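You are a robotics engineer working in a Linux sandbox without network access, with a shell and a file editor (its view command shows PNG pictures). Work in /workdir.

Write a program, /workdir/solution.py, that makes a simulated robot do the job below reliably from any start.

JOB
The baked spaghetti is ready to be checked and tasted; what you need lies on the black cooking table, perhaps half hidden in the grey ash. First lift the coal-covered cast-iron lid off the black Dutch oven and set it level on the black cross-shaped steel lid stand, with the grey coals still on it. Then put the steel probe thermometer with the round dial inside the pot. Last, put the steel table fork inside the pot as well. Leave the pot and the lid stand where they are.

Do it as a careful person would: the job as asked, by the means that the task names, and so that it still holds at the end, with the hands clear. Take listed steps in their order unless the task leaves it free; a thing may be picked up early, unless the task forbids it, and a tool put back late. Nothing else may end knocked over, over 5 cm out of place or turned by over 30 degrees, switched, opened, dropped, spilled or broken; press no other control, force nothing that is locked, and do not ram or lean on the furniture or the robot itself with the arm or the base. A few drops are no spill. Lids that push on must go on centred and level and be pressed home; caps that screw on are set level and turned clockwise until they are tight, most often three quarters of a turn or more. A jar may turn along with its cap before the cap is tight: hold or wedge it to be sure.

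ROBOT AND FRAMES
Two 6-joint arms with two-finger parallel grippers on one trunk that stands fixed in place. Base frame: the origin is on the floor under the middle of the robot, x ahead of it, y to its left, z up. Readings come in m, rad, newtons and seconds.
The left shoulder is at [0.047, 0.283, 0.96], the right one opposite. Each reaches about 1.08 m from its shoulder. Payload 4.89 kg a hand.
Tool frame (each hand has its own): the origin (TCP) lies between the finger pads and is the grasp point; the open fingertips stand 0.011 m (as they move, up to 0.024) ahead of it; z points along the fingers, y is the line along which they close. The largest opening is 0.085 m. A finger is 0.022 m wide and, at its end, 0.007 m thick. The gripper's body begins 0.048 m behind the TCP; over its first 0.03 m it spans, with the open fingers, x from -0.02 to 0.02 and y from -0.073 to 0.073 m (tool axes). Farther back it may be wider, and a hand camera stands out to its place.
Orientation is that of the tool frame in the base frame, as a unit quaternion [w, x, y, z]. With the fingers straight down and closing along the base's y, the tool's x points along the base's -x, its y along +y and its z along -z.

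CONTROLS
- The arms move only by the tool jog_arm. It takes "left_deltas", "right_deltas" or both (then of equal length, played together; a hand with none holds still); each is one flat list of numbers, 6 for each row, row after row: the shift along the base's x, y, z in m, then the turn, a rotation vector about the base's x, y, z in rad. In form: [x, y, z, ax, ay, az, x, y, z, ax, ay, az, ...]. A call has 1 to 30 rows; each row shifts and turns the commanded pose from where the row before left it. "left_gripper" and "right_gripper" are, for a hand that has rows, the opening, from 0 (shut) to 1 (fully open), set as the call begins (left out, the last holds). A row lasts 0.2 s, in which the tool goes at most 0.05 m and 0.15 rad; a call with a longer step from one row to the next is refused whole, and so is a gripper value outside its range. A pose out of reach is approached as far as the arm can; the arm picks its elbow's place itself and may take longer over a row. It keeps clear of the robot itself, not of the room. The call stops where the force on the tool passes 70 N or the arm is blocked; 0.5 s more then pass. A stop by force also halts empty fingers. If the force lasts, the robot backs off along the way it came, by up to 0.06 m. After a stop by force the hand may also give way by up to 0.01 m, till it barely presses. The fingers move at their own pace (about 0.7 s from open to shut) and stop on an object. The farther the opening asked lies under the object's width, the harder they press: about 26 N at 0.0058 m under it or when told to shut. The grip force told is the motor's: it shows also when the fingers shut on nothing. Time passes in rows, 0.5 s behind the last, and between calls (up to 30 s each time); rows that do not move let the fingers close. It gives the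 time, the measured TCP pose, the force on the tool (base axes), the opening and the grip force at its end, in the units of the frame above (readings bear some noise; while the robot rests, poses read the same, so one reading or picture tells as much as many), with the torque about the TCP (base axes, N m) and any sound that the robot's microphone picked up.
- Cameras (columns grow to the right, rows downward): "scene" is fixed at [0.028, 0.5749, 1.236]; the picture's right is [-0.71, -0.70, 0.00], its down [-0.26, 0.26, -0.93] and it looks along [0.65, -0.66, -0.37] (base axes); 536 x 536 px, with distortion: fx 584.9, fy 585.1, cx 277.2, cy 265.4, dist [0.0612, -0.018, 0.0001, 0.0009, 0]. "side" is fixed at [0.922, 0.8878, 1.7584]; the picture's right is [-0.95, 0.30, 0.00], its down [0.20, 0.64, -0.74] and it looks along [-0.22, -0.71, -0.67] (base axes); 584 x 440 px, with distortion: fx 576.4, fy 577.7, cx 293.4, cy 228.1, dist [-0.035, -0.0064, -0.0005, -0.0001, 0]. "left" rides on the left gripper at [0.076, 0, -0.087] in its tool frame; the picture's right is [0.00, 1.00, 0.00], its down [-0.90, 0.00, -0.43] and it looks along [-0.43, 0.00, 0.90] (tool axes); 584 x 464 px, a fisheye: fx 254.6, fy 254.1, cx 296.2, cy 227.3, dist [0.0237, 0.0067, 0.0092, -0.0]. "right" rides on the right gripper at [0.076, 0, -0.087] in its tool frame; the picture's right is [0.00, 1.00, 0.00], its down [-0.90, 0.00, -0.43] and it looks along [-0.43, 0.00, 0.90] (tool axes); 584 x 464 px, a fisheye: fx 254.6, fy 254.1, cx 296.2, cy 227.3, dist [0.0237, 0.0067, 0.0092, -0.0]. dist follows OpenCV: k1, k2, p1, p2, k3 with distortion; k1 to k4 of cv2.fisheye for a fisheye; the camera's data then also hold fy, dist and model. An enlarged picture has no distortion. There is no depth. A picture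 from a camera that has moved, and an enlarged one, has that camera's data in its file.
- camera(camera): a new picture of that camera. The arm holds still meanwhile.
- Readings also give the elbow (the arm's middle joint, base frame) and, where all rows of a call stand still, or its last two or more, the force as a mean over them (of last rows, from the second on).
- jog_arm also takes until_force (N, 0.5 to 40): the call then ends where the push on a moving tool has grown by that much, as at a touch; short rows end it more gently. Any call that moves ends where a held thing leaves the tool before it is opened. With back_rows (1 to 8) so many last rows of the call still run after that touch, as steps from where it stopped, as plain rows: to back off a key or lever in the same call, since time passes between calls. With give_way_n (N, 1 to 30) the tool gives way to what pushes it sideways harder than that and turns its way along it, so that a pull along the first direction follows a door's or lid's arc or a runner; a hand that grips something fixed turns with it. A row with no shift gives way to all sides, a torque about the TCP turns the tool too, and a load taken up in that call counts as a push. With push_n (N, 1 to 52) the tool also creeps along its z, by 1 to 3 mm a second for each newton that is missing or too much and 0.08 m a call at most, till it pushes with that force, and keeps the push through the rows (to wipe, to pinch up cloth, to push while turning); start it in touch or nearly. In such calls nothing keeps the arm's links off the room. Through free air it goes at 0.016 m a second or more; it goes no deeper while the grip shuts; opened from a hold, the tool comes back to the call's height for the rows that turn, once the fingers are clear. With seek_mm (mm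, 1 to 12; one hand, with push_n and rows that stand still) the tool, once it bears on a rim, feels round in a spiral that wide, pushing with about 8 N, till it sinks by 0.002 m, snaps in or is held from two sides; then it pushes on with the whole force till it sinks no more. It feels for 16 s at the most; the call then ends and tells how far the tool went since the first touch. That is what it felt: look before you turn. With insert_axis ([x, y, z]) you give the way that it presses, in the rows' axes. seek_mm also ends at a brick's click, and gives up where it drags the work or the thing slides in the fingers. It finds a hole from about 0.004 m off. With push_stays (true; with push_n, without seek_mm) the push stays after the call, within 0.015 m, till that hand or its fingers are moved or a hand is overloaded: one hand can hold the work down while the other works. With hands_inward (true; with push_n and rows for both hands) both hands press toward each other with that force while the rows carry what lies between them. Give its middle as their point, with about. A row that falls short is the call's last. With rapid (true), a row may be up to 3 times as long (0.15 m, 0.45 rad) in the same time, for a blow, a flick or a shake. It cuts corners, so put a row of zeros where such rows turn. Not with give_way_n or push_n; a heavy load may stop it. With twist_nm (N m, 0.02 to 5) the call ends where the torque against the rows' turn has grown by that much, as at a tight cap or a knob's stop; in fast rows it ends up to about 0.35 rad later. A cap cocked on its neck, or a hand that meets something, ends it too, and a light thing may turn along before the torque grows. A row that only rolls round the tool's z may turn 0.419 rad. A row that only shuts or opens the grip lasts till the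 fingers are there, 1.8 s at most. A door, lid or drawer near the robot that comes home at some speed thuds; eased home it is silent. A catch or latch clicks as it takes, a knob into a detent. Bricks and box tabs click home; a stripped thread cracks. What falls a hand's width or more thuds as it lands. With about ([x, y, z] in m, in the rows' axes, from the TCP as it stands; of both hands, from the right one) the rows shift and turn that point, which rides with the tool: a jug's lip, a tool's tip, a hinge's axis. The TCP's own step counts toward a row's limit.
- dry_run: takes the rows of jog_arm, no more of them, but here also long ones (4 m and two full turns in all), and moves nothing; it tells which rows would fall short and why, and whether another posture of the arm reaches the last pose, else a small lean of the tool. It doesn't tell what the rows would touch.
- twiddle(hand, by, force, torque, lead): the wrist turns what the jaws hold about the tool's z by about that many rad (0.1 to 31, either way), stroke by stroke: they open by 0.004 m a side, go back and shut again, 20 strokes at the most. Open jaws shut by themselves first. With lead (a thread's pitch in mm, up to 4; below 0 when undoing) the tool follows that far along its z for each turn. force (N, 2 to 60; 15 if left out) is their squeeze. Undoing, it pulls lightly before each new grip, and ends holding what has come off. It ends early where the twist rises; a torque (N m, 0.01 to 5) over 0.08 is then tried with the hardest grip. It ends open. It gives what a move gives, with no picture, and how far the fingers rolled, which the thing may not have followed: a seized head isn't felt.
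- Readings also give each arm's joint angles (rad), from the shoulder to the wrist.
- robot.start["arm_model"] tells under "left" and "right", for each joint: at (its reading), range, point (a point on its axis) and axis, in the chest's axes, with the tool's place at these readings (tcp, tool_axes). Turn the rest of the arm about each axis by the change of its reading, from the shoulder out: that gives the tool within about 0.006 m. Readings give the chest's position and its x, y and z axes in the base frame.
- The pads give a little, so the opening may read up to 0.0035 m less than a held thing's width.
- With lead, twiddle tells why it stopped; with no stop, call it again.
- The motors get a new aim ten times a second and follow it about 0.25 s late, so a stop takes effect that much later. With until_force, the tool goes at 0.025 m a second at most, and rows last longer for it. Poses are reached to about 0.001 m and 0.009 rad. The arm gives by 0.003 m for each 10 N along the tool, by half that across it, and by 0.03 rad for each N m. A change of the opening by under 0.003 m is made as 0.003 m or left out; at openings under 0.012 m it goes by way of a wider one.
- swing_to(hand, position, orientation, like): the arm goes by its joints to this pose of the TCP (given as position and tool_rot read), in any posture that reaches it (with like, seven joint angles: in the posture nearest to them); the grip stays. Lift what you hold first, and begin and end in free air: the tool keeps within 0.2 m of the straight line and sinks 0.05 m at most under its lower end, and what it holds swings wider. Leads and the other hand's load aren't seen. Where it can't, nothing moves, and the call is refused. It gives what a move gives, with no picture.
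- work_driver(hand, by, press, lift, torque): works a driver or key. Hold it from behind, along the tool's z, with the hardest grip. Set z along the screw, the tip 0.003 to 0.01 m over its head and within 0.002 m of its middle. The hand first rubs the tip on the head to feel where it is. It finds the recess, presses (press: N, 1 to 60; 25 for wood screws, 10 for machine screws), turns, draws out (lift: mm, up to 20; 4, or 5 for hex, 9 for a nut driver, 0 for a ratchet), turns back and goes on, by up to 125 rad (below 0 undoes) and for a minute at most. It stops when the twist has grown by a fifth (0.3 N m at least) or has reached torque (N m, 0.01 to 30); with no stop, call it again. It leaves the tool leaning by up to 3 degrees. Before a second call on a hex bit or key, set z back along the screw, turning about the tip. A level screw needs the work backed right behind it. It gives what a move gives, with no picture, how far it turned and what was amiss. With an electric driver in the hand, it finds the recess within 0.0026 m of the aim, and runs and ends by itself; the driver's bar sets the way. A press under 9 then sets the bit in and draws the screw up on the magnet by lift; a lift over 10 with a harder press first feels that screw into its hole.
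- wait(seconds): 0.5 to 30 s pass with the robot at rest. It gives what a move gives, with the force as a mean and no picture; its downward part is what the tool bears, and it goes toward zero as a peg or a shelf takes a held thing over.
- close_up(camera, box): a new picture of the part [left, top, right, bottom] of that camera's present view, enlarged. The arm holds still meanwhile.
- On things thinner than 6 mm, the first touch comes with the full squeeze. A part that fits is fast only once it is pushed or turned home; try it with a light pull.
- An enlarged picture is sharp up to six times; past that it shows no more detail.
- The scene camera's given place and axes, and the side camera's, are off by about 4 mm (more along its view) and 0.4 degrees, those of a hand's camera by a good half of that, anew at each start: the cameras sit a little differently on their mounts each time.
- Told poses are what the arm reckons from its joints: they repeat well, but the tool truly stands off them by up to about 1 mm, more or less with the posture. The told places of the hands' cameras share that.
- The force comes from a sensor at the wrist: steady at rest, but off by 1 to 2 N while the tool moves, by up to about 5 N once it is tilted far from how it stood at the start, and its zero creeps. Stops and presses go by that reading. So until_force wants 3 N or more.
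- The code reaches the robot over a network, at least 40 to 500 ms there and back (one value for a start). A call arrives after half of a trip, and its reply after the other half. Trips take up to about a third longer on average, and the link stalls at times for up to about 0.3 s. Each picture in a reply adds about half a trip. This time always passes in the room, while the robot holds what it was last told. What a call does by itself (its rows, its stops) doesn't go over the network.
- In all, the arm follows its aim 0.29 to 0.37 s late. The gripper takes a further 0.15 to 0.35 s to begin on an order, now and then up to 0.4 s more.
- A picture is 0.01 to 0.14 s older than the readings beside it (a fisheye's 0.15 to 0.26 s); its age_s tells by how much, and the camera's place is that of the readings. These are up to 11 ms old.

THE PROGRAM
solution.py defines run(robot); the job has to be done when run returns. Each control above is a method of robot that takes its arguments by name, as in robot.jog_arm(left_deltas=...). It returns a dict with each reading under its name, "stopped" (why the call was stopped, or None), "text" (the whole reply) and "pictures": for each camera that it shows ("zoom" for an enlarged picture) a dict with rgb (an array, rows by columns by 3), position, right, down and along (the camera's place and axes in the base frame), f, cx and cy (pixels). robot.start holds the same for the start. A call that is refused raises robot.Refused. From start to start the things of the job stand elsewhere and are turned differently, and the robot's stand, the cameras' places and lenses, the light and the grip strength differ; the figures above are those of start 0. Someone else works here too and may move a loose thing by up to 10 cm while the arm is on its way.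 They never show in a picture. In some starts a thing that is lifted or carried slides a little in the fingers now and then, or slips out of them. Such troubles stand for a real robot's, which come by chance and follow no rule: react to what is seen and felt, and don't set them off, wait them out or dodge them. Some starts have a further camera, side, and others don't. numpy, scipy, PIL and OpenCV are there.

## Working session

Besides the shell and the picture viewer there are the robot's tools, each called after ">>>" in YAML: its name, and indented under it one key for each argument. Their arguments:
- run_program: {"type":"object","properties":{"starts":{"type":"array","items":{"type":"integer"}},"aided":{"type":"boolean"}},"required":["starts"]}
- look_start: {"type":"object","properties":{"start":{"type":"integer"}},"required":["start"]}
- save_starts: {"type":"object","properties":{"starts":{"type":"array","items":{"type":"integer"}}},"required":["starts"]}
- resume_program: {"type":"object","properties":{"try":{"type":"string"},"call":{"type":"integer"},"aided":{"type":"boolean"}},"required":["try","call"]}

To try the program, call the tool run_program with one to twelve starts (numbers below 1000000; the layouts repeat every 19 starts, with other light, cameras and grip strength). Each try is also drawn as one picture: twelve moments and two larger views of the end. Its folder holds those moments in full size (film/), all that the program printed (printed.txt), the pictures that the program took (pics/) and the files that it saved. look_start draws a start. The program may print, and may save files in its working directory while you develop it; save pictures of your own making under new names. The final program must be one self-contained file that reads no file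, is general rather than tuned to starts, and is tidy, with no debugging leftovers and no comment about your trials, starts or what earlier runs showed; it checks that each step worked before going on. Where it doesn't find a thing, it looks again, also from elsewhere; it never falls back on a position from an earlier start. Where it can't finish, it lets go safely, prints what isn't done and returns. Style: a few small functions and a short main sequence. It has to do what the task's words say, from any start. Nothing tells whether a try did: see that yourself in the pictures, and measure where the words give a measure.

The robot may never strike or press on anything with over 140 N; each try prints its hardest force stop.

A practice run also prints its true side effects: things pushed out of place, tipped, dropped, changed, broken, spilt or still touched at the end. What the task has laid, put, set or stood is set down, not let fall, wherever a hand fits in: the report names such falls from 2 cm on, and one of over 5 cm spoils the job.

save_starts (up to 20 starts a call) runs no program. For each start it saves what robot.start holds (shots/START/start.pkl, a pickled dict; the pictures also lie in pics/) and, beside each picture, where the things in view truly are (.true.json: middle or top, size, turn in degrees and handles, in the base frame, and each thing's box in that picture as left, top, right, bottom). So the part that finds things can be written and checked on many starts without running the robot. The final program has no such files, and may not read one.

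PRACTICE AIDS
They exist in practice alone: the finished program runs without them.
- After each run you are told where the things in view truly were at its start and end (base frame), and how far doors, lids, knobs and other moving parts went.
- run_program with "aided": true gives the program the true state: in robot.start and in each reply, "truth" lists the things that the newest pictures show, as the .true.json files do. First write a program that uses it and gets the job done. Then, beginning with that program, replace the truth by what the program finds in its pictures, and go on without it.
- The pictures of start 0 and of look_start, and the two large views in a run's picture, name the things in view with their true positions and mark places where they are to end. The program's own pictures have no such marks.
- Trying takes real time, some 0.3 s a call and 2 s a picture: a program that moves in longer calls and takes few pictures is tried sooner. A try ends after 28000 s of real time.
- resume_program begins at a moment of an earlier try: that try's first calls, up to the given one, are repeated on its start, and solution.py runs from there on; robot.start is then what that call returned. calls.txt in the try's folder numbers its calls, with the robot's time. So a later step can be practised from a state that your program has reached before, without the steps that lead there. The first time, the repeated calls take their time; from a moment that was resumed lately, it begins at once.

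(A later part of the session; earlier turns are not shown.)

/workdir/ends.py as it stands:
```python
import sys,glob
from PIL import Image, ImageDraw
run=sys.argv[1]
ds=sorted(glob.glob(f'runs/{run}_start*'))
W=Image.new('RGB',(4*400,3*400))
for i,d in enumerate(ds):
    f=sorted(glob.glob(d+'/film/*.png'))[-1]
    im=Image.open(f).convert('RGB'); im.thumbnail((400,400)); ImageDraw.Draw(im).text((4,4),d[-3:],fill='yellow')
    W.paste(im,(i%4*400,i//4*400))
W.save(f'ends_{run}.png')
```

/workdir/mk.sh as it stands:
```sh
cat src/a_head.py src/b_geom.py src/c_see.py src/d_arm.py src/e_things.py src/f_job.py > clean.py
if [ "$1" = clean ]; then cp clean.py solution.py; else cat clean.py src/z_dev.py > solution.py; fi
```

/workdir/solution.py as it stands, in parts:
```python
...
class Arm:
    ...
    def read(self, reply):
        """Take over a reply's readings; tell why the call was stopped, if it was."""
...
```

>>> run_program:
  starts: [276,277,279,280]
  aided: true

```text
start 276: the program ran to its end; ended at 519 s after 229 calls; force stops 0; side effects: none; picture: runs/059_start276/film.png
truly, at the start (base frame, m): dutch oven lid middle [0.939, -0.088, 0.868], turned -90.0 degrees; lid stand top top [0.92, 0.26, 0.737], turned -135.0 degrees; probe thermometer middle [0.72, 0.029, 0.714], turned -90.0 degrees; dutch oven middle [0.937, -0.087, 0.777], turned -90.0 degrees; fork middle [0.76, 0.305, 0.71], turned 0.0 degrees; ashed coal middle [0.807, -0.058, 0.859], turned 61.0 degrees; ashed coal middle [0.837, -0.159, 0.862], turned -14.0 degrees; ashed coal middle [0.848, -0.103, 0.861], turned -50.0 degrees; ashed coal middle [0.87, -0.201, 0.861], turned -115.0 degrees
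truly, at the end (base frame, m): dutch oven lid middle [0.912, 0.263, 0.761], turned -89.0 degrees; lid stand top top [0.92, 0.26, 0.737], turned -135.0 degrees; probe thermometer middle [0.896, -0.162, 0.803], turned 174.0 degrees; dutch oven middle [0.937, -0.087, 0.777], turned -90.0 degrees; fork middle [0.968, -0.071, 0.799], turned -28.0 degrees
truly, parts that move: thermometer needle turns from -83 (shut) to 186 (open) degrees: -0.6 at the start, -0.6 to 0.3 on the way, 0.3 at the end; wire bail turns from 0 (shut) to 90 (open) degrees: -0 at the start, -0 to -0 on the way, -0 at the end
Done: lid on its stand
Trying again, as the test dropped the thermometer.
Done: thermometer in the pot
Trying again, as the test dropped the fork.
Done: fork in the pot

start 277: the program ran to its end; ended at 529 s after 231 calls; force stops 0; side effects: none; picture: runs/059_start277/film.png
truly, at the start (base frame, m): dutch oven lid middle [0.756, -0.323, 0.863], turned -3.0 degrees; lid stand top top [0.77, 0.16, 0.737], turned -135.0 degrees; probe thermometer middle [0.57, -0.071, 0.714], turned -90.0 degrees; dutch oven middle [0.755, -0.324, 0.777], turned -3.0 degrees; fork middle [0.61, 0.205, 0.71], turned 0.0 degrees; ashed coal middle [0.638, -0.272, 0.86], turned 102.0 degrees; ashed coal middle [0.627, -0.33, 0.857], turned 26.0 degrees; ashed coal middle [0.635, -0.382, 0.862], turned 89.0 degrees; ashed coal middle [0.678, -0.326, 0.86], turned -168.0 degrees; ashed coal middle [0.672, -0.225, 0.857], turned 69.0 degrees; ashed coal middle [0.712, -0.285, 0.858], turned -56.0 degrees; ashed coal middle [0.674, -0.418, 0.856], turned -23.0 degrees; ashed coal middle [0.727, -0.236, 0.861], turned -170.0 degrees; ashed coal middle [0.723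, -0.38, 0.86], turned -117.0 degrees; ashed coal middle [0.74, -0.191, 0.857], turned 160.0 degrees; ashed coal middle [0.724, -0.447, 0.858], turned 147.0 degrees
truly, at the end (base frame, m): dutch oven lid middle [0.755, 0.165, 0.761], turned 27.0 degrees; lid stand top top [0.77, 0.16, 0.737], turned -135.0 degrees; probe thermometer middle [0.8, -0.398, 0.802], turned -144.0 degrees; dutch oven middle [0.755, -0.324, 0.777], turned -3.0 degrees; fork middle [0.776, -0.306, 0.797], turned 4.0 degrees
truly, parts that move: wire bail turns from 0 (shut) to 90 (open) degrees: -0 at the start, -0 to -0 on the way, -0 at the end; thermometer needle turns from -83 (shut) to 186 (open) degrees: -0.6 at the start, -0.6 to -0.6 on the way, -0.6 at the end
Done: lid on its stand
Trying again, as the test dropped the thermometer.
Done: thermometer in the pot
Trying again, as the test dropped the fork.
Done: fork in the pot

start 279: the program ran to its end; ended at 455 s after 205 calls; force stops 0; side effects: none; picture: runs/059_start279/film.png
truly, at the start (base frame, m): dutch oven lid middle [0.658, -0.312, 0.863], turned -88.0 degrees; lid stand top top [0.72, 0.21, 0.737], turned -135.0 degrees; probe thermometer middle [0.52, -0.021, 0.714], turned -90.0 degrees; dutch oven middle [0.657, -0.311, 0.777], turned -88.0 degrees; fork middle [0.56, 0.255, 0.71], turned 0.0 degrees; ashed coal middle [0.567, -0.33, 0.859], turned -47.0 degrees; ashed coal middle [0.599, -0.284, 0.86], turned 158.0 degrees; ashed coal middle [0.532, -0.29, 0.858], turned 62.0 degrees; ashed coal middle [0.618, -0.35, 0.858], turned -1.0 degrees; ashed coal middle [0.557, -0.385, 0.86], turned -13.0 degrees; ashed coal middle [0.557, -0.238, 0.856], turned -108.0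 degrees; ashed coal middle [0.649, -0.235, 0.86], turned 107.0 degrees; ashed coal middle [0.59, -0.197, 0.862], turned 3.0 degrees; ashed coal middle [0.657, -0.383, 0.861], turned 15.0 degrees; ashed coal middle [0.593, -0.427, 0.858], turned -113.0 degrees; ashed coal middle [0.692, -0.266, 0.858], turned -142.0 degrees
truly, at the end (base frame, m): dutch oven lid middle [0.701, 0.215, 0.761], turned -148.0 degrees; lid stand top top [0.72, 0.21, 0.737], turned -135.0 degrees; probe thermometer middle [0.699, -0.383, 0.802], turned -140.0 degrees; dutch oven middle [0.657, -0.311, 0.777], turned -88.0 degrees; fork middle [0.662, -0.274, 0.806], turned 16.0 degrees
truly, parts that move: thermometer needle turns from -83 (shut) to 186 (open) degrees: -0.6 at the start, -0.6 to -0.6 on the way, -0.6 at the end; wire bail turns from 0 (shut) to 90 (open) degrees: -0 at the start, -0 to -0 on the way, -0 at the end
Done: lid on its stand
Trying again, as the test dropped the thermometer.
Done: thermometer in the pot
Trying again, as the test dropped the fork.
Done: fork in the pot

start 280: the program ran to its end; ended at 351 s after 195 calls; force stops 0; side effects: thermometer on the floor; picture: runs/059_start280/film.png
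truly, at the start (base frame, m): dutch oven lid middle [0.778, -0.246, 0.863], turned 90.0 degrees; lid stand top top [0.77, 0.16, 0.737], turned -135.0 degrees; probe thermometer middle [0.57, -0.071, 0.714], turned -90.0 degrees; dutch oven middle [0.78, -0.247, 0.777], turned 90.0 degrees; fork middle [0.61, 0.205, 0.71], turned 0.0 degrees; ashed coal middle [0.656, -0.217, 0.857], turned 152.0 degrees; ashed coal middle [0.648, -0.269, 0.857], turned -107.0 degrees; ashed coal middle [0.687, -0.159, 0.86], turned -93.0 degrees; ashed coal middle [0.693, -0.279, 0.861], turned -77.0 degrees; ashed coal middle [0.725, -0.202, 0.861], turned -55.0 degrees; wire bail middle [0.685, -0.245, 0.835], turned to -0.0 degrees (shut 0.0, open 90.0); ashed coal middle [0.685, -0.335, 0.857], turned 161.0 degrees; ashed coal middle [0.739, -0.124, 0.862], turned -13.0 degrees; ashed coal middle [0.743, -0.292, 0.858], turned 36.0 degrees; ashed coal middle [0.782, -0.175, 0.861], turned -166.0 degrees; ashed coal middle [0.734, -0.367, 0.86], turned -165.0 degrees
truly, at the end (base frame, m): dutch oven lid middle [0.756, 0.163, 0.761], turned -160.0 degrees; lid stand top top [0.77, 0.16, 0.737], turned -135.0 degrees; probe thermometer middle [0.492, -0.011, 0.014], turned -23.0 degrees; dutch oven middle [0.78, -0.247, 0.777], turned 90.0 degrees; fork middle [0.61, 0.205, 0.71], turned 0.0 degrees
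truly, parts that move: wire bail turns from 0 (shut) to 90 (open) degrees: -0 at the start, -0 to -0 on the way, -0 at the end; thermometer needle turns from -83 (shut) to 186 (open) degrees: -0.6 at the start, -0.6 to -0.6 on the way, -0.6 at the end
Done: lid on its stand
Trying again, as the test dropped the thermometer.
Not done: thermometer in the pot, fork in the pot (the thermometer was not found)
```

```bash
cd /workdir && sh mk.sh clean && awk 'length>120' solution.py; wc -l solution.py; grep -nE "open\(|pickle|truth|trace|DROP" solution.py; python3 - <<'E'
import ast,re
src=open('solution.py').read(); t=ast.parse(src)
names=[n.name for n in ast.walk(t) if isinstance(n,(ast.FunctionDef,ast.ClassDef))]+[x.id for n in t.body if isinstance(n,ast.Assign) for x in n.targets if isinstance(x,ast.Name)]
print('used once:',[n for n in names if len(re.findall(r'\b'+n+r'\b',src))<2])
E
diff good_056.py solution.py | grep '^>' | cut -c3- | sed -n 1,75p; md5sum solution.py
```

```text
1070 solution.py
used once: ['run']
    stem = np.linspace([0.025, 0, 0.015], [0.055, 0, 0.009], 10)
    sides = [versus(stem, [0, side * 0.012, 0]) for side in (1, -1)]
    return [np.hstack(sides), *halves(sides)]


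def mast_outline(eye, gap):
    """In a picture of changes, the stem that stands up from the dial."""
    sides = flanks(np.linspace(0.03 * UP, 0.115 * UP, 12), 0.0016, eye, 0.007)
# A thing is pinched at a point (along, height) that then lies that depth ahead of the TCP. The hand has that
# slope, takes one of the rolls, and may lean about the line along which it closes.
Hold = namedtuple('Hold', 'along height depth opening slope rolls leans')


    """A long thing whose place is on the table or the food under its middle.
    Its body is a row of posts (along, radius, height).
    Up to its berth in front of the stand, it lies well within the table.
    upright = False

        """The hand's pose that goes with the thing lying at that place."""
        hold = self.hold
        pose = tool_pose(place + hold.along * level(heading) + hold.height * UP, heading, hold.slope, roll)
        return drawn_back(pose, hold.depth)

    def grasp_here(self, lean, roll):
        """The pose that takes the thing as it is. From upright, a quarter turn of the hand will lay it down."""
        if not self.upright:
            return self.grasp(self.place, self.heading, lean, roll)
        point = self.place + (self.hold.along - self.body[0, 0]) * UP
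        return drawn_back(tool_pose(point, self.heading, self.hold.slope + np.pi / 2, roll), self.hold.depth)
    """It is pinched by the faces of its dial, or by its stem if a fall has left it upright on the dial."""
    name, sure, size, berth = 'thermometer', 0.8, 0.11, 0.14
    by_dial = Hold(-0.063, 0.026, 0.032, 0.05, -11 * DEG, [-np.pi / 2, np.pi / 2], np.arange(-60, 61, 15) * DEG)
    by_stem = Hold(0.014, 0.026, 0.01, 0.06, -50 * DEG, [0], [0])

    @property
    def hold(self):
        return self.by_stem if self.upright else self.by_dial
    name, sure, size, berth, darkest = 'fork', 0.66, 0.11, 0.165, 40
    hold = Hold(-0.082, 0.006, 0.011, 0.04, 0.0, [0, np.pi], np.array([-28, -24, -20, -12, 0, 12, 20, 24, 28]) * DEG)
    def look_twice(self, target):
        """Pictures from two sides, which together tell heights."""
        return [self.look(target, 0.18, max(0.33, VIEW_LEVEL - target[2]), turn * DEG) for turn in (-50, 50)]

        return self.look_twice(self.pot + FOOD_LEVEL * UP)
        views = room.masked(room.look_twice(guess), thing)
def changed_spots(room, views):
    """The spots of the food, 2 mm apart, just over which all pictures of changes show something."""
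    food, spots = room.pot + FOOD_LEVEL * UP, grid(np.zeros(3), [0.14, 0.14, 0], 0.002)
    change = np.min([view.sampler(food, 0.002)(food[None], spots + 0.019 * UP)[:, 0] for view in views], 0)
    return food + spots[(change > np.log(0.24)) & (span(spots) < 0.14)]


    """Compare the food with how it looked before. If the thing shows on it, note how it stands or lies."""
    views = [view.changes_since(earlier) for view, earlier in zip(room.look_into_pot(), before)]
    spots, thing.upright = changed_spots(room, views), False
    if len(spots) < 10:
    blot = np.median(spots, 0)
    tail = fit(views, tail_outline, blot, [0.003, 0.003, 0], thing.heading, 50 * DEG, 0.003, 0.003)[0]
    mast = fit(views, mast_outline, blot, [0.02, 0.02, 0], swing=0, step=0.002, finest=0.002)[0]
    if thing is room.thermometer and mast.score > max(tail.score, 0.5):
        thing.upright, thing.place, thing.heading = True, mast.place, 0.0
    else:  # the blot marks the dial, and the food gives a little under it
        thing.place, thing.heading = tail.place + 0.052 * level(tail.heading) - 0.007 * UP, tail.heading
    for arm, lean, roll in product(room.arms, thing.hold.leans, thing.hold.rolls):
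        grasp = thing.grasp_here(lean, roll)
    near = drawn_back(thing.grasp_here(*grip), 0.08)
    arm.grip(thing.hold.opening)
    pinch(arm, thing, thing.grasp_here(*grip))
        thing.place, thing.heading = (arm.pose @ in_hand)[:3], rest.heading
def lay_anew(room, thing, before):
    """Take a fallen thing up from the food and set it down properly; few tries, to spare the food."""
    for _ in range(2):
                raise Setback(f'the {thing.name} is no longer in the pot')
    print(f'The {thing.name} was not set down by hand; it is left in the pot as it fell.')

101107e4fe8ba3309c9c71001956a21b  solution.py
```

>>> run_program:
  starts: [252,209,139]
  aided: true

```text
start 252: the program ran to its end; ended at 332 s after 126 calls; force stops 0; side effects: none; picture: runs/060_start252/film.png
truly, at the start (base frame, m): dutch oven lid middle [0.748, -0.274, 0.863], turned 2.0 degrees; lid stand top top [0.82, 0.21, 0.737], turned -135.0 degrees; probe thermometer middle [0.62, -0.021, 0.714], turned -90.0 degrees; dutch oven middle [0.747, -0.275, 0.777], turned 2.0 degrees; fork middle [0.66, 0.255, 0.71], turned 0.0 degrees; ashed coal middle [0.626, -0.233, 0.86], turned 107.0 degrees; ashed coal middle [0.656, -0.183, 0.857], turned 73.0 degrees; ashed coal middle [0.62, -0.292, 0.857], turned 30.0 degrees; ashed coal middle [0.671, -0.283, 0.86], turned -163.0 degrees; ashed coal middle [0.632, -0.342, 0.862], turned 93.0 degrees; ashed coal middle [0.701, -0.24, 0.858], turned -52.0 degrees; ashed coal middle [0.712, -0.19, 0.861], turned -165.0 degrees; ashed coal middle [0.721, -0.144, 0.857], turned 165.0 degrees; ashed coal middle [0.72, -0.333, 0.86], turned -112.0 degrees; ashed coal middle [0.673, -0.375, 0.856], turned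 -18.0 degrees; wire bail middle [0.746, -0.18, 0.835], turned to -0.0 degrees (shut 0.0, open 90.0)
truly, at the end (base frame, m): dutch oven lid middle [0.806, 0.206, 0.761], turned 2.0 degrees; lid stand top top [0.82, 0.21, 0.737], turned -135.0 degrees; probe thermometer middle [0.749, -0.361, 0.806], turned -168.0 degrees; dutch oven middle [0.747, -0.275, 0.777], turned 2.0 degrees; fork middle [0.767, -0.244, 0.804], turned -16.0 degrees
truly, parts that move: wire bail turns from 0 (shut) to 90 (open) degrees: -0 at the start, -0 to -0 on the way, -0 at the end; thermometer needle turns from -83 (shut) to 186 (open) degrees: -0.6 at the start, -0.6 to -0.6 on the way, -0.6 at the end
Done: lid on its stand
Done: thermometer in the pot
Done: fork in the pot

start 209: the program ran to its end; ended at 322 s after 129 calls; force stops 0; side effects: none; picture: runs/060_start209/film.png
truly, at the start (base frame, m): dutch oven lid middle [0.78, -0.179, 0.863], turned 91.0 degrees; lid stand top top [0.77, 0.16, 0.737], turned -135.0 degrees; probe thermometer middle [0.57, -0.071, 0.714], turned -90.0 degrees; dutch oven middle [0.782, -0.18, 0.777], turned 91.0 degrees; fork middle [0.61, 0.205, 0.71], turned 0.0 degrees; ashed coal middle [0.65, -0.204, 0.857], turned -106.0 degrees; ashed coal middle [0.657, -0.152, 0.857], turned 153.0 degrees; ashed coal middle [0.696, -0.214, 0.861], turned -76.0 degrees; ashed coal middle [0.689, -0.27, 0.857], turned 163.0 degrees; ashed coal middle [0.688, -0.094, 0.86], turned -92.0 degrees; wire bail middle [0.687, -0.18, 0.835], turned to -0.0 degrees (shut 0.0, open 90.0); ashed coal middle [0.726, -0.136, 0.861], turned -54.0 degrees; ashed coal middle [0.746, -0.225, 0.858], turned 38.0 degrees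; ashed coal middle [0.738, -0.301, 0.86], turned -164.0 degrees; ashed coal middle [0.739, -0.058, 0.862], turned -12.0 degrees; ashed coal middle [0.782, -0.108, 0.861], turned -165.0 degrees
truly, at the end (base frame, m): dutch oven lid middle [0.759, 0.164, 0.761], turned -153.0 degrees; lid stand top top [0.77, 0.16, 0.737], turned -135.0 degrees; probe thermometer middle [0.782, -0.229, 0.802], turned -165.0 degrees; dutch oven middle [0.782, -0.18, 0.777], turned 91.0 degrees; fork middle [0.8, -0.148, 0.803], turned 0.0 degrees
truly, parts that move: wire bail turns from 0 (shut) to 90 (open) degrees: -0 at the start, -0 to -0 on the way, -0 at the end; thermometer needle turns from -83 (shut) to 186 (open) degrees: -0.6 at the start, -0.6 to -0.6 on the way, -0.6 at the end
Done: lid on its stand
Done: thermometer in the pot
Done: fork in the pot

start 139: the program ran to its end; ended at 361 s after 128 calls; force stops 0; side effects: none; picture: runs/060_start139/film.png
truly, at the start (base frame, m): dutch oven lid middle [0.82, -0.371, 0.863], turned -180.0 degrees; lid stand top top [0.87, 0.16, 0.737], turned -135.0 degrees; probe thermometer middle [0.67, -0.071, 0.714], turned -90.0 degrees; dutch oven middle [0.821, -0.369, 0.777], turned -180.0 degrees; fork middle [0.71, 0.205, 0.71], turned 0.0 degrees
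truly, at the end (base frame, m): dutch oven lid middle [0.86, 0.162, 0.761], turned 120.0 degrees; lid stand top top [0.87, 0.16, 0.737], turned -135.0 degrees; probe thermometer middle [0.852, -0.312, 0.807], turned -49.0 degrees; dutch oven middle [0.821, -0.369, 0.777], turned -180.0 degrees; fork middle [0.834, -0.402, 0.805], turned -15.0 degrees
truly, parts that move: thermometer needle turns from -83 (shut) to 186 (open) degrees: -0.6 at the start, -0.6 to 26.9 on the way, 26.9 at the end; wire bail turns from 0 (shut) to 90 (open) degrees: -0 at the start, -0 to -0 on the way, -0 at the end
Done: lid on its stand
Done: thermometer in the pot
Done: fork in the pot
```

```bash
cd /workdir && md5sum solution.py clean.py && ls runs | tail -4 && ls runs | sed 's/.*start//' | sort -n | uniq | tail -3
```

```text
101107e4fe8ba3309c9c71001956a21b  solution.py
101107e4fe8ba3309c9c71001956a21b  clean.py
old_start5
old_start6
old_start7
old_start8
277
279
280
```

>>> run_program:
  starts: [300,301,302,303,304,305,306,307,308,309]

```text
start 300: the program ran to its end; ended at 328 s after 127 calls; force stops 0; side effects: none; picture: runs/061_start300/film.png
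truly, at the start (base frame, m): dutch oven lid middle [0.663, -0.401, 0.863], turned -167.0 degrees; lid stand top top [0.72, 0.11, 0.737], turned -135.0 degrees; probe thermometer middle [0.52, -0.121, 0.714], turned -90.0 degrees; dutch oven middle [0.663, -0.399, 0.777], turned -167.0 degrees; fork middle [0.56, 0.155, 0.71], turned 0.0 degrees; ashed coal middle [0.537, -0.358, 0.858], turned 168.0 degrees; ashed coal middle [0.572, -0.315, 0.86], turned -92.0 degrees; ashed coal middle [0.535, -0.413, 0.856], turned -48.0 degrees; ashed coal middle [0.593, -0.413, 0.861], turned -64.0 degrees; ashed coal middle [0.617, -0.368, 0.858], turned -80.0 degrees; ashed coal middle [0.552, -0.466, 0.862], turned 89.0 degrees; ashed coal middle [0.627, -0.314, 0.859], turned -126.0 degrees; ashed coal middle [0.631, -0.463, 0.861], turned 47.0 degrees; ashed coal middle [0.679, -0.337, 0.86], turned 79.0 degrees; ashed coal middle [0.598, -0.509, 0.86], turned 10.0 degrees; ashed coal middle [0.66, -0.272, 0.858], turned -17.0 degrees
truly, at the end (base frame, m): dutch oven lid middle [0.705, 0.116, 0.761], turned -153.0 degrees; lid stand top top [0.72, 0.11, 0.737], turned -135.0 degrees; probe thermometer middle [0.662, -0.459, 0.8], turned -164.0 degrees; dutch oven middle [0.663, -0.399, 0.777], turned -167.0 degrees; fork middle [0.681, -0.372, 0.806], turned 0.0 degrees
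truly, parts that move: thermometer needle turns from -83 (shut) to 186 (open) degrees: -0.6 at the start, -0.6 to -0.6 on the way, -0.6 at the end; wire bail turns from 0 (shut) to 90 (open) degrees: -0 at the start, -0 to -0 on the way, -0 at the end
Done: lid on its stand
Done: thermometer in the pot
Done: fork in the pot

start 301: the program ran to its end; ended at 319 s after 126 calls; force stops 0; side effects: none; picture: runs/061_start301/film.png
truly, at the start (base frame, m): dutch oven lid middle [0.793, -0.4, 0.863], turned 175.0 degrees; lid stand top top [0.82, 0.11, 0.737], turned -135.0 degrees; probe thermometer middle [0.62, -0.121, 0.714], turned -90.0 degrees; dutch oven middle [0.794, -0.399, 0.777], turned 175.0 degrees; fork middle [0.66, 0.155, 0.71], turned 0.0 degrees; ashed coal middle [0.668, -0.429, 0.862], turned 72.0 degrees; ashed coal middle [0.668, -0.374, 0.856], turned -66.0 degrees; ashed coal middle [0.698, -0.483, 0.86], turned -8.0 degrees; ashed coal middle [0.723, -0.391, 0.861], turned -81.0 degrees; ashed coal middle [0.687, -0.322, 0.858], turned 150.0 degrees; ashed coal middle [0.744, -0.45, 0.861], turned 30.0 degrees; ashed coal middle [0.76, -0.355, 0.858], turned -97.0 degrees; ashed coal middle [0.753, -0.52, 0.857], turned -123.0 degrees; ashed coal middle [0.733, -0.291, 0.86], turned -110.0 degrees; ashed coal middle [0.786, -0.307, 0.859], turned -144.0 degrees; ashed coal middle [0.818, -0.488, 0.861], turned 8.0 degrees
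truly, at the end (base frame, m): dutch oven lid middle [0.808, 0.116, 0.761], turned -160.0 degrees; lid stand top top [0.82, 0.11, 0.737], turned -135.0 degrees; probe thermometer middle [0.79, -0.449, 0.803], turned -160.0 degrees; dutch oven middle [0.794, -0.399, 0.777], turned 175.0 degrees; fork middle [0.81, -0.37, 0.806], turned 0.0 degrees
truly, parts that move: thermometer needle turns from -83 (shut) to 186 (open) degrees: -0.6 at the start, -0.6 to -0.6 on the way, -0.6 at the end; wire bail turns from 0 (shut) to 90 (open) degrees: -0 at the start, -0 to -0 on the way, -0 at the end
Done: lid on its stand
Done: thermometer in the pot
Done: fork in the pot

start 302: the program ran to its end; ended at 326 s after 125 calls; force stops 0; side effects: none; picture: runs/061_start302/film.png
truly, at the start (base frame, m): dutch oven lid middle [0.685, -0.325, 0.863], turned 175.0 degrees; lid stand top top [0.72, 0.21, 0.737], turned -135.0 degrees; probe thermometer middle [0.52, -0.021, 0.714], turned -90.0 degrees; dutch oven middle [0.686, -0.323, 0.777], turned 175.0 degrees; fork middle [0.56, 0.255, 0.71], turned 0.0 degrees; ashed coal middle [0.652, -0.279, 0.858], turned -98.0 degrees; ashed coal middle [0.615, -0.314, 0.861], turned -82.0 degrees; ashed coal middle [0.721, -0.269, 0.86], turned 60.0 degrees; ashed coal middle [0.678, -0.231, 0.859], turned -145.0 degrees; ashed coal middle [0.636, -0.373, 0.861], turned 29.0 degrees; ashed coal middle [0.626, -0.215, 0.86], turned -110.0 degrees; ashed coal middle [0.727, -0.364, 0.858], turned 121.0 degrees; ashed coal middle [0.762, -0.325, 0.86], turned 9.0 degrees; ashed coal middle [0.58, -0.245, 0.858], turned 149.0 degrees; ashed coal middle [0.56, -0.296, 0.856], turned -67.0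 degrees; ashed coal middle [0.56, -0.352, 0.862], turned 71.0 degrees
truly, at the end (base frame, m): dutch oven lid middle [0.707, 0.206, 0.761], turned 175.0 degrees; lid stand top top [0.72, 0.21, 0.737], turned -135.0 degrees; probe thermometer middle [0.682, -0.407, 0.81], turned -169.0 degrees; dutch oven middle [0.686, -0.323, 0.777], turned 175.0 degrees; fork middle [0.703, -0.295, 0.806], turned -15.0 degrees
truly, parts that move: thermometer needle turns from -83 (shut) to 186 (open) degrees: -0.6 at the start, -0.6 to -0.6 on the way, -0.6 at the end; wire bail turns from 0 (shut) to 90 (open) degrees: -0 at the start, -0 to -0 on the way, -0 at the end
Done: lid on its stand
Done: thermometer in the pot
Done: fork in the pot

start 303: the program ran to its end; ended at 346 s after 128 calls; force stops 0; side effects: none; picture: runs/061_start303/film.png
truly, at the start (base frame, m): dutch oven lid middle [0.725, -0.324, 0.863], turned 179.0 degrees; lid stand top top [0.77, 0.21, 0.737], turned -135.0 degrees; probe thermometer middle [0.57, -0.021, 0.714], turned -90.0 degrees; dutch oven middle [0.726, -0.323, 0.777], turned 180.0 degrees; fork middle [0.61, 0.255, 0.71], turned 0.0 degrees; ashed coal middle [0.613, -0.254, 0.858], turned 154.0 degrees; ashed coal middle [0.657, -0.22, 0.86], turned -105.0 degrees; ashed coal middle [0.598, -0.307, 0.856], turned -62.0 degrees; ashed coal middle [0.654, -0.32, 0.861], turned -77.0 degrees; ashed coal middle [0.603, -0.362, 0.862], turned 76.0 degrees; ashed coal middle [0.689, -0.282, 0.858], turned -93.0 degrees; ashed coal middle [0.711, -0.232, 0.859], turned -140.0 degrees; ashed coal middle [0.753, -0.199, 0.858], turned -31.0 degrees; ashed coal middle [0.68, -0.377, 0.861],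 turned 34.0 degrees; ashed coal middle [0.756, -0.266, 0.86], turned 65.0 degrees; ashed coal middle [0.637, -0.414, 0.86], turned -3.0 degrees
truly, at the end (base frame, m): dutch oven lid middle [0.757, 0.214, 0.761], turned -155.0 degrees; lid stand top top [0.77, 0.21, 0.737], turned -135.0 degrees; probe thermometer middle [0.722, -0.368, 0.798], turned -165.0 degrees; dutch oven middle [0.726, -0.323, 0.777], turned 179.0 degrees; fork middle [0.746, -0.294, 0.806], turned -2.0 degrees
truly, parts that move: thermometer needle turns from -83 (shut) to 186 (open) degrees: -0.6 at the start, -0.6 to -0.6 on the way, -0.6 at the end; wire bail turns from 0 (shut) to 90 (open) degrees: -0 at the start, -0 to -0 on the way, -0 at the end
Done: lid on its stand
Done: thermometer in the pot
Done: fork in the pot

start 304: the program ran to its end; ended at 322 s after 130 calls; force stops 0; side effects: none; picture: runs/061_start304/film.png
truly, at the start (base frame, m): dutch oven lid middle [0.78, -0.179, 0.863], turned 91.0 degrees; lid stand top top [0.77, 0.16, 0.737], turned -135.0 degrees; probe thermometer middle [0.57, -0.071, 0.714], turned -90.0 degrees; dutch oven middle [0.782, -0.18, 0.777], turned 91.0 degrees; fork middle [0.61, 0.205, 0.71], turned 0.0 degrees; ashed coal middle [0.65, -0.204, 0.857], turned -106.0 degrees; ashed coal middle [0.657, -0.152, 0.857], turned 153.0 degrees; ashed coal middle [0.696, -0.214, 0.861], turned -76.0 degrees; ashed coal middle [0.688, -0.094, 0.86], turned -92.0 degrees; ashed coal middle [0.689, -0.269, 0.857], turned 163.0 degrees; wire bail middle [0.687, -0.18, 0.835], turned to -0.0 degrees (shut 0.0, open 90.0); ashed coal middle [0.726, -0.136, 0.861], turned -54.0 degrees; ashed coal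 middle [0.746, -0.225, 0.858], turned 38.0 degrees; ashed coal middle [0.739, -0.058, 0.862], turned -12.0 degrees; ashed coal middle [0.738, -0.3, 0.86], turned -164.0 degrees; ashed coal middle [0.782, -0.108, 0.861], turned -165.0 degrees
truly, at the end (base frame, m): dutch oven lid middle [0.755, 0.165, 0.761], turned -154.0 degrees; lid stand top top [0.77, 0.16, 0.737], turned -135.0 degrees; probe thermometer middle [0.782, -0.23, 0.802], turned -166.0 degrees; dutch oven middle [0.782, -0.18, 0.777], turned 91.0 degrees; fork middle [0.8, -0.15, 0.804], turned 0.0 degrees
truly, parts that move: wire bail turns from 0 (shut) to 90 (open) degrees: -0 at the start, -0 to -0 on the way, -0 at the end; thermometer needle turns from -83 (shut) to 186 (open) degrees: -0.6 at the start, -0.6 to -0.6 on the way, -0.6 at the end
Done: lid on its stand
Done: thermometer in the pot
Done: fork in the pot

start 305: the program ran to its end; ended at 364 s after 125 calls; force stops 0; side effects: none; picture: runs/061_start305/film.png
truly, at the start (base frame, m): dutch oven lid middle [0.649, -0.236, 0.863], turned -177.0 degrees; lid stand top top [0.72, 0.26, 0.737], turned -135.0 degrees; probe thermometer middle [0.52, 0.029, 0.714], turned -90.0 degrees; dutch oven middle [0.65, -0.234, 0.777], turned -177.0 degrees; fork middle [0.56, 0.305, 0.71], turned 0.0 degrees; ashed coal middle [0.534, -0.172, 0.858], turned 158.0 degrees; ashed coal middle [0.522, -0.226, 0.856], turned -58.0 degrees; ashed coal middle [0.578, -0.236, 0.861], turned -74.0 degrees; ashed coal middle [0.575, -0.135, 0.86], turned -102.0 degrees; ashed coal middle [0.61, -0.195, 0.858], turned -90.0 degrees; ashed coal middle [0.529, -0.28, 0.862], turned 79.0 degrees; ashed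 coal middle [0.629, -0.144, 0.859], turned -136.0 degrees; ashed coal middle [0.607, -0.291, 0.861], turned 37.0 degrees; ashed coal middle [0.676, -0.175, 0.86], turned 68.0 degrees; ashed coal middle [0.566, -0.33, 0.86], turned 0.0 degrees; ashed coal middle [0.669, -0.109, 0.858], turned -28.0 degrees
truly, at the end (base frame, m): dutch oven lid middle [0.705, 0.254, 0.761], turned -177.0 degrees; lid stand top top [0.72, 0.26, 0.737], turned -135.0 degrees; probe thermometer middle [0.649, -0.291, 0.804], turned -167.0 degrees; dutch oven middle [0.65, -0.234, 0.777], turned -177.0 degrees; fork middle [0.667, -0.204, 0.806], turned 1.0 degrees
truly, parts that move: thermometer needle turns from -83 (shut) to 186 (open) degrees: -0.6 at the start, -0.6 to -0.6 on the way, -0.6 at the end; wire bail turns from 0 (shut) to 90 (open) degrees: -0 at the start, -0 to -0 on the way, -0 at the end
Done: lid on its stand
Done: thermometer in the pot
Done: fork in the pot

start 306: the program ran to its end; ended at 320 s after 127 calls; force stops 0; side effects: none; picture: runs/061_start306/film.png
truly, at the start (base frame, m): dutch oven lid middle [0.831, -0.272, 0.863], turned 180.0 degrees; lid stand top top [0.87, 0.21, 0.737], turned -135.0 degrees; probe thermometer middle [0.67, -0.021, 0.714], turned -90.0 degrees; dutch oven middle [0.832, -0.271, 0.777], turned 180.0 degrees; fork middle [0.71, 0.255, 0.71], turned 0.0 degrees; ashed coal middle [0.709, -0.311, 0.862], turned 76.0 degrees; ashed coal middle [0.743, -0.363, 0.86], turned -3.0 degrees; ashed coal middle [0.704, -0.256, 0.856], turned -61.0 degrees; ashed coal middle [0.76, -0.269, 0.861], turned -77.0 degrees; ashed coal middle [0.786, -0.326, 0.861], turned 34.0 degrees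; ashed coal middle [0.719, -0.203, 0.858], turned 155.0 degrees; ashed coal middle [0.801, -0.395, 0.857], turned -118.0 degrees; ashed coal middle [0.794, -0.23, 0.858], turned -93.0 degrees; ashed coal middle [0.762, -0.168, 0.86], turned -105.0 degrees; wire bail middle [0.829, -0.366, 0.835], turned to -0.0 degrees (shut 0.0, open 90.0); ashed coal middle [0.852, -0.403, 0.857], turned -17.0 degrees
truly, at the end (base frame, m): dutch oven lid middle [0.857, 0.213, 0.761], turned 120.0 degrees; lid stand top top [0.87, 0.21, 0.737], turned -135.0 degrees; probe thermometer middle [0.802, -0.325, 0.806], turned -15.0 degrees; dutch oven middle [0.832, -0.271, 0.777], turned 180.0 degrees; fork middle [0.853, -0.25, 0.804], turned -30.0 degrees
truly, parts that move: wire bail turns from 0 (shut) to 90 (open) degrees: -0 at the start, -0 to -0 on the way, -0 at the end; thermometer needle turns from -83 (shut) to 186 (open) degrees: -0.6 at the start, -0.6 to 27 on the way, 27 at the end
Done: lid on its stand
Done: thermometer in the pot
Done: fork in the pot

start 307: the program ran to its end; ended at 332 s after 128 calls; force stops 0; side effects: none; picture: runs/061_start307/film.png
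truly, at the start (base frame, m): dutch oven lid middle [0.736, -0.304, 0.865], turned 94.0 degrees; lid stand top top [0.72, 0.11, 0.737], turned -135.0 degrees; probe thermometer middle [0.52, -0.121, 0.714], turned -90.0 degrees; dutch oven middle [0.737, -0.305, 0.777], turned 94.0 degrees; fork middle [0.56, 0.155, 0.71], turned 0.0 degrees; ashed coal middle [0.612, -0.283, 0.858], turned 155.0 degrees; ashed coal middle [0.606, -0.336, 0.858], turned -103.0 degrees; ashed coal middle [0.64, -0.224, 0.861], turned -89.0 degrees; ashed coal middle [0.654, -0.343, 0.862], turned -73.0 degrees; ashed coal middle [0.68, -0.264, 0.863], turned -51.0 degrees; wire bail middle [0.641, -0.31, 0.835], turned to -0.0 degrees (shut 0.0, open 90.0); ashed coal middle [0.689, -0.185, 0.863], turned -9.0 degrees; ashed coal middle [0.651, -0.399, 0.858], turned 166.0 degrees; ashed coal middle [0.704, -0.352, 0.86], turned 41.0 degrees; ashed coal middle [0.735, -0.233, 0.863], turned -162.0 degrees; ashed coal middle [0.743, -0.176, 0.858], turned -147.0 degrees
truly, at the end (base frame, m): dutch oven lid middle [0.705, 0.111, 0.761], turned -156.0 degrees; lid stand top top [0.72, 0.11, 0.737], turned -135.0 degrees; probe thermometer middle [0.737, -0.363, 0.807], turned -165.0 degrees; dutch oven middle [0.737, -0.305, 0.777], turned 94.0 degrees; fork middle [0.756, -0.273, 0.804], turned 0.0 degrees
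truly, parts that move: wire bail turns from 0 (shut) to 90 (open) degrees: -0 at the start, -0 to -0 on the way, -0 at the end; thermometer needle turns from -83 (shut) to 186 (open) degrees: -0.6 at the start, -0.6 to -0.6 on the way, -0.6 at the end
Done: lid on its stand
Done: thermometer in the pot
Done: fork in the pot

start 308: the program ran to its end; ended at 310 s after 128 calls; force stops 0; side effects: none; picture: runs/061_start308/film.png
truly, at the start (base frame, m): dutch oven lid middle [0.886, -0.323, 0.865], turned 93.0 degrees; lid stand top top [0.87, 0.16, 0.737], turned -135.0 degrees; probe thermometer middle [0.67, -0.071, 0.714], turned -90.0 degrees; dutch oven middle [0.887, -0.324, 0.777], turned 93.0 degrees; fork middle [0.71, 0.205, 0.71], turned 0.0 degrees; ashed coal middle [0.755, -0.353, 0.858], turned -104.0 degrees; ashed coal middle [0.762, -0.301, 0.858], turned 157.0 degrees; ashed coal middle [0.792, -0.241, 0.861], turned -90.0 degrees; ashed coal middle [0.804, -0.361, 0.862], turned -72.0 degrees; wire bail middle [0.792, -0.327, 0.835], turned to -0.0 degrees (shut 0.0, open 90.0); ashed coal middle [0.799, -0.416, 0.857], turned 164.0 degrees; ashed coal middle [0.831, -0.282, 0.863], turned -53.0 degrees; ashed coal middle [0.854, -0.371, 0.86], turned 40.0 degrees; ashed coal middle [0.841, -0.204, 0.863], turned -10.0 degrees; ashed coal middle [0.848, -0.446, 0.861], turned -162.0 degrees; ashed coal middle [0.886, -0.252, 0.863], turned -163.0 degrees
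truly, at the end (base frame, m): dutch oven lid middle [0.861, 0.161, 0.761], turned 118.0 degrees; lid stand top top [0.87, 0.16, 0.737], turned -135.0 degrees; probe thermometer middle [0.918, -0.27, 0.805], turned -50.0 degrees; dutch oven middle [0.887, -0.324, 0.777], turned 93.0 degrees; fork middle [0.9, -0.355, 0.806], turned -13.0 degrees
truly, parts that move: wire bail turns from 0 (shut) to 90 (open) degrees: -0 at the start, -0 to -0 on the way, -0 at the end; thermometer needle turns from -83 (shut) to 186 (open) degrees: -0.6 at the start, -0.6 to 27.3 on the way, 27.3 at the end
Done: lid on its stand
Done: thermometer in the pot
Done: fork in the pot

start 309: the program ran to its end; ended at 353 s after 126 calls; force stops 0; side effects: none; picture: runs/061_start309/film.png
truly, at the start (base frame, m): dutch oven lid middle [0.748, -0.274, 0.863], turned 2.0 degrees; lid stand top top [0.82, 0.21, 0.737], turned -135.0 degrees; probe thermometer middle [0.62, -0.021, 0.714], turned -90.0 degrees; dutch oven middle [0.747, -0.275, 0.777], turned 2.0 degrees; fork middle [0.66, 0.255, 0.71], turned 0.0 degrees; ashed coal middle [0.626, -0.233, 0.86], turned 107.0 degrees; ashed coal middle [0.656, -0.183, 0.857], turned 73.0 degrees; ashed coal middle [0.62, -0.292, 0.857], turned 30.0 degrees; ashed coal middle [0.671, -0.283, 0.86], turned -163.0 degrees; ashed coal middle [0.632, -0.342, 0.862], turned 93.0 degrees; ashed coal middle [0.712, -0.19, 0.861], turned -165.0 degrees; ashed coal middle [0.701, -0.24, 0.858], turned -52.0 degrees; ashed coal middle [0.721, -0.144, 0.857], turned 165.0 degrees; ashed coal middle [0.72, -0.333, 0.86], turned -112.0 degrees; ashed coal middle [0.673, -0.375, 0.856], turned -18.0 degrees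; ashed coal middle [0.774, -0.15, 0.857], turned 64.0 degrees
truly, at the end (base frame, m): dutch oven lid middle [0.806, 0.206, 0.761], turned 1.0 degrees; lid stand top top [0.82, 0.21, 0.737], turned -135.0 degrees; probe thermometer middle [0.745, -0.356, 0.806], turned -161.0 degrees; dutch oven middle [0.747, -0.275, 0.777], turned 2.0 degrees; fork middle [0.767, -0.245, 0.805], turned -15.0 degrees
truly, parts that move: wire bail turns from 0 (shut) to 90 (open) degrees: -0 at the start, -0 to -0 on the way, -0 at the end; thermometer needle turns from -83 (shut) to 186 (open) degrees: -0.6 at the start, -0.6 to -0.6 on the way, -0.6 at the end
Done: lid on its stand
Done: thermometer in the pot
Done: fork in the pot
```

```bash
cd /workdir && md5sum solution.py && python3 ends.py 061 && ls -la ends_061.png
```

```text
101107e4fe8ba3309c9c71001956a21b  solution.py
-rw-r--r-- 1 agent agent 1070913 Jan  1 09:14 ends_061.png
```

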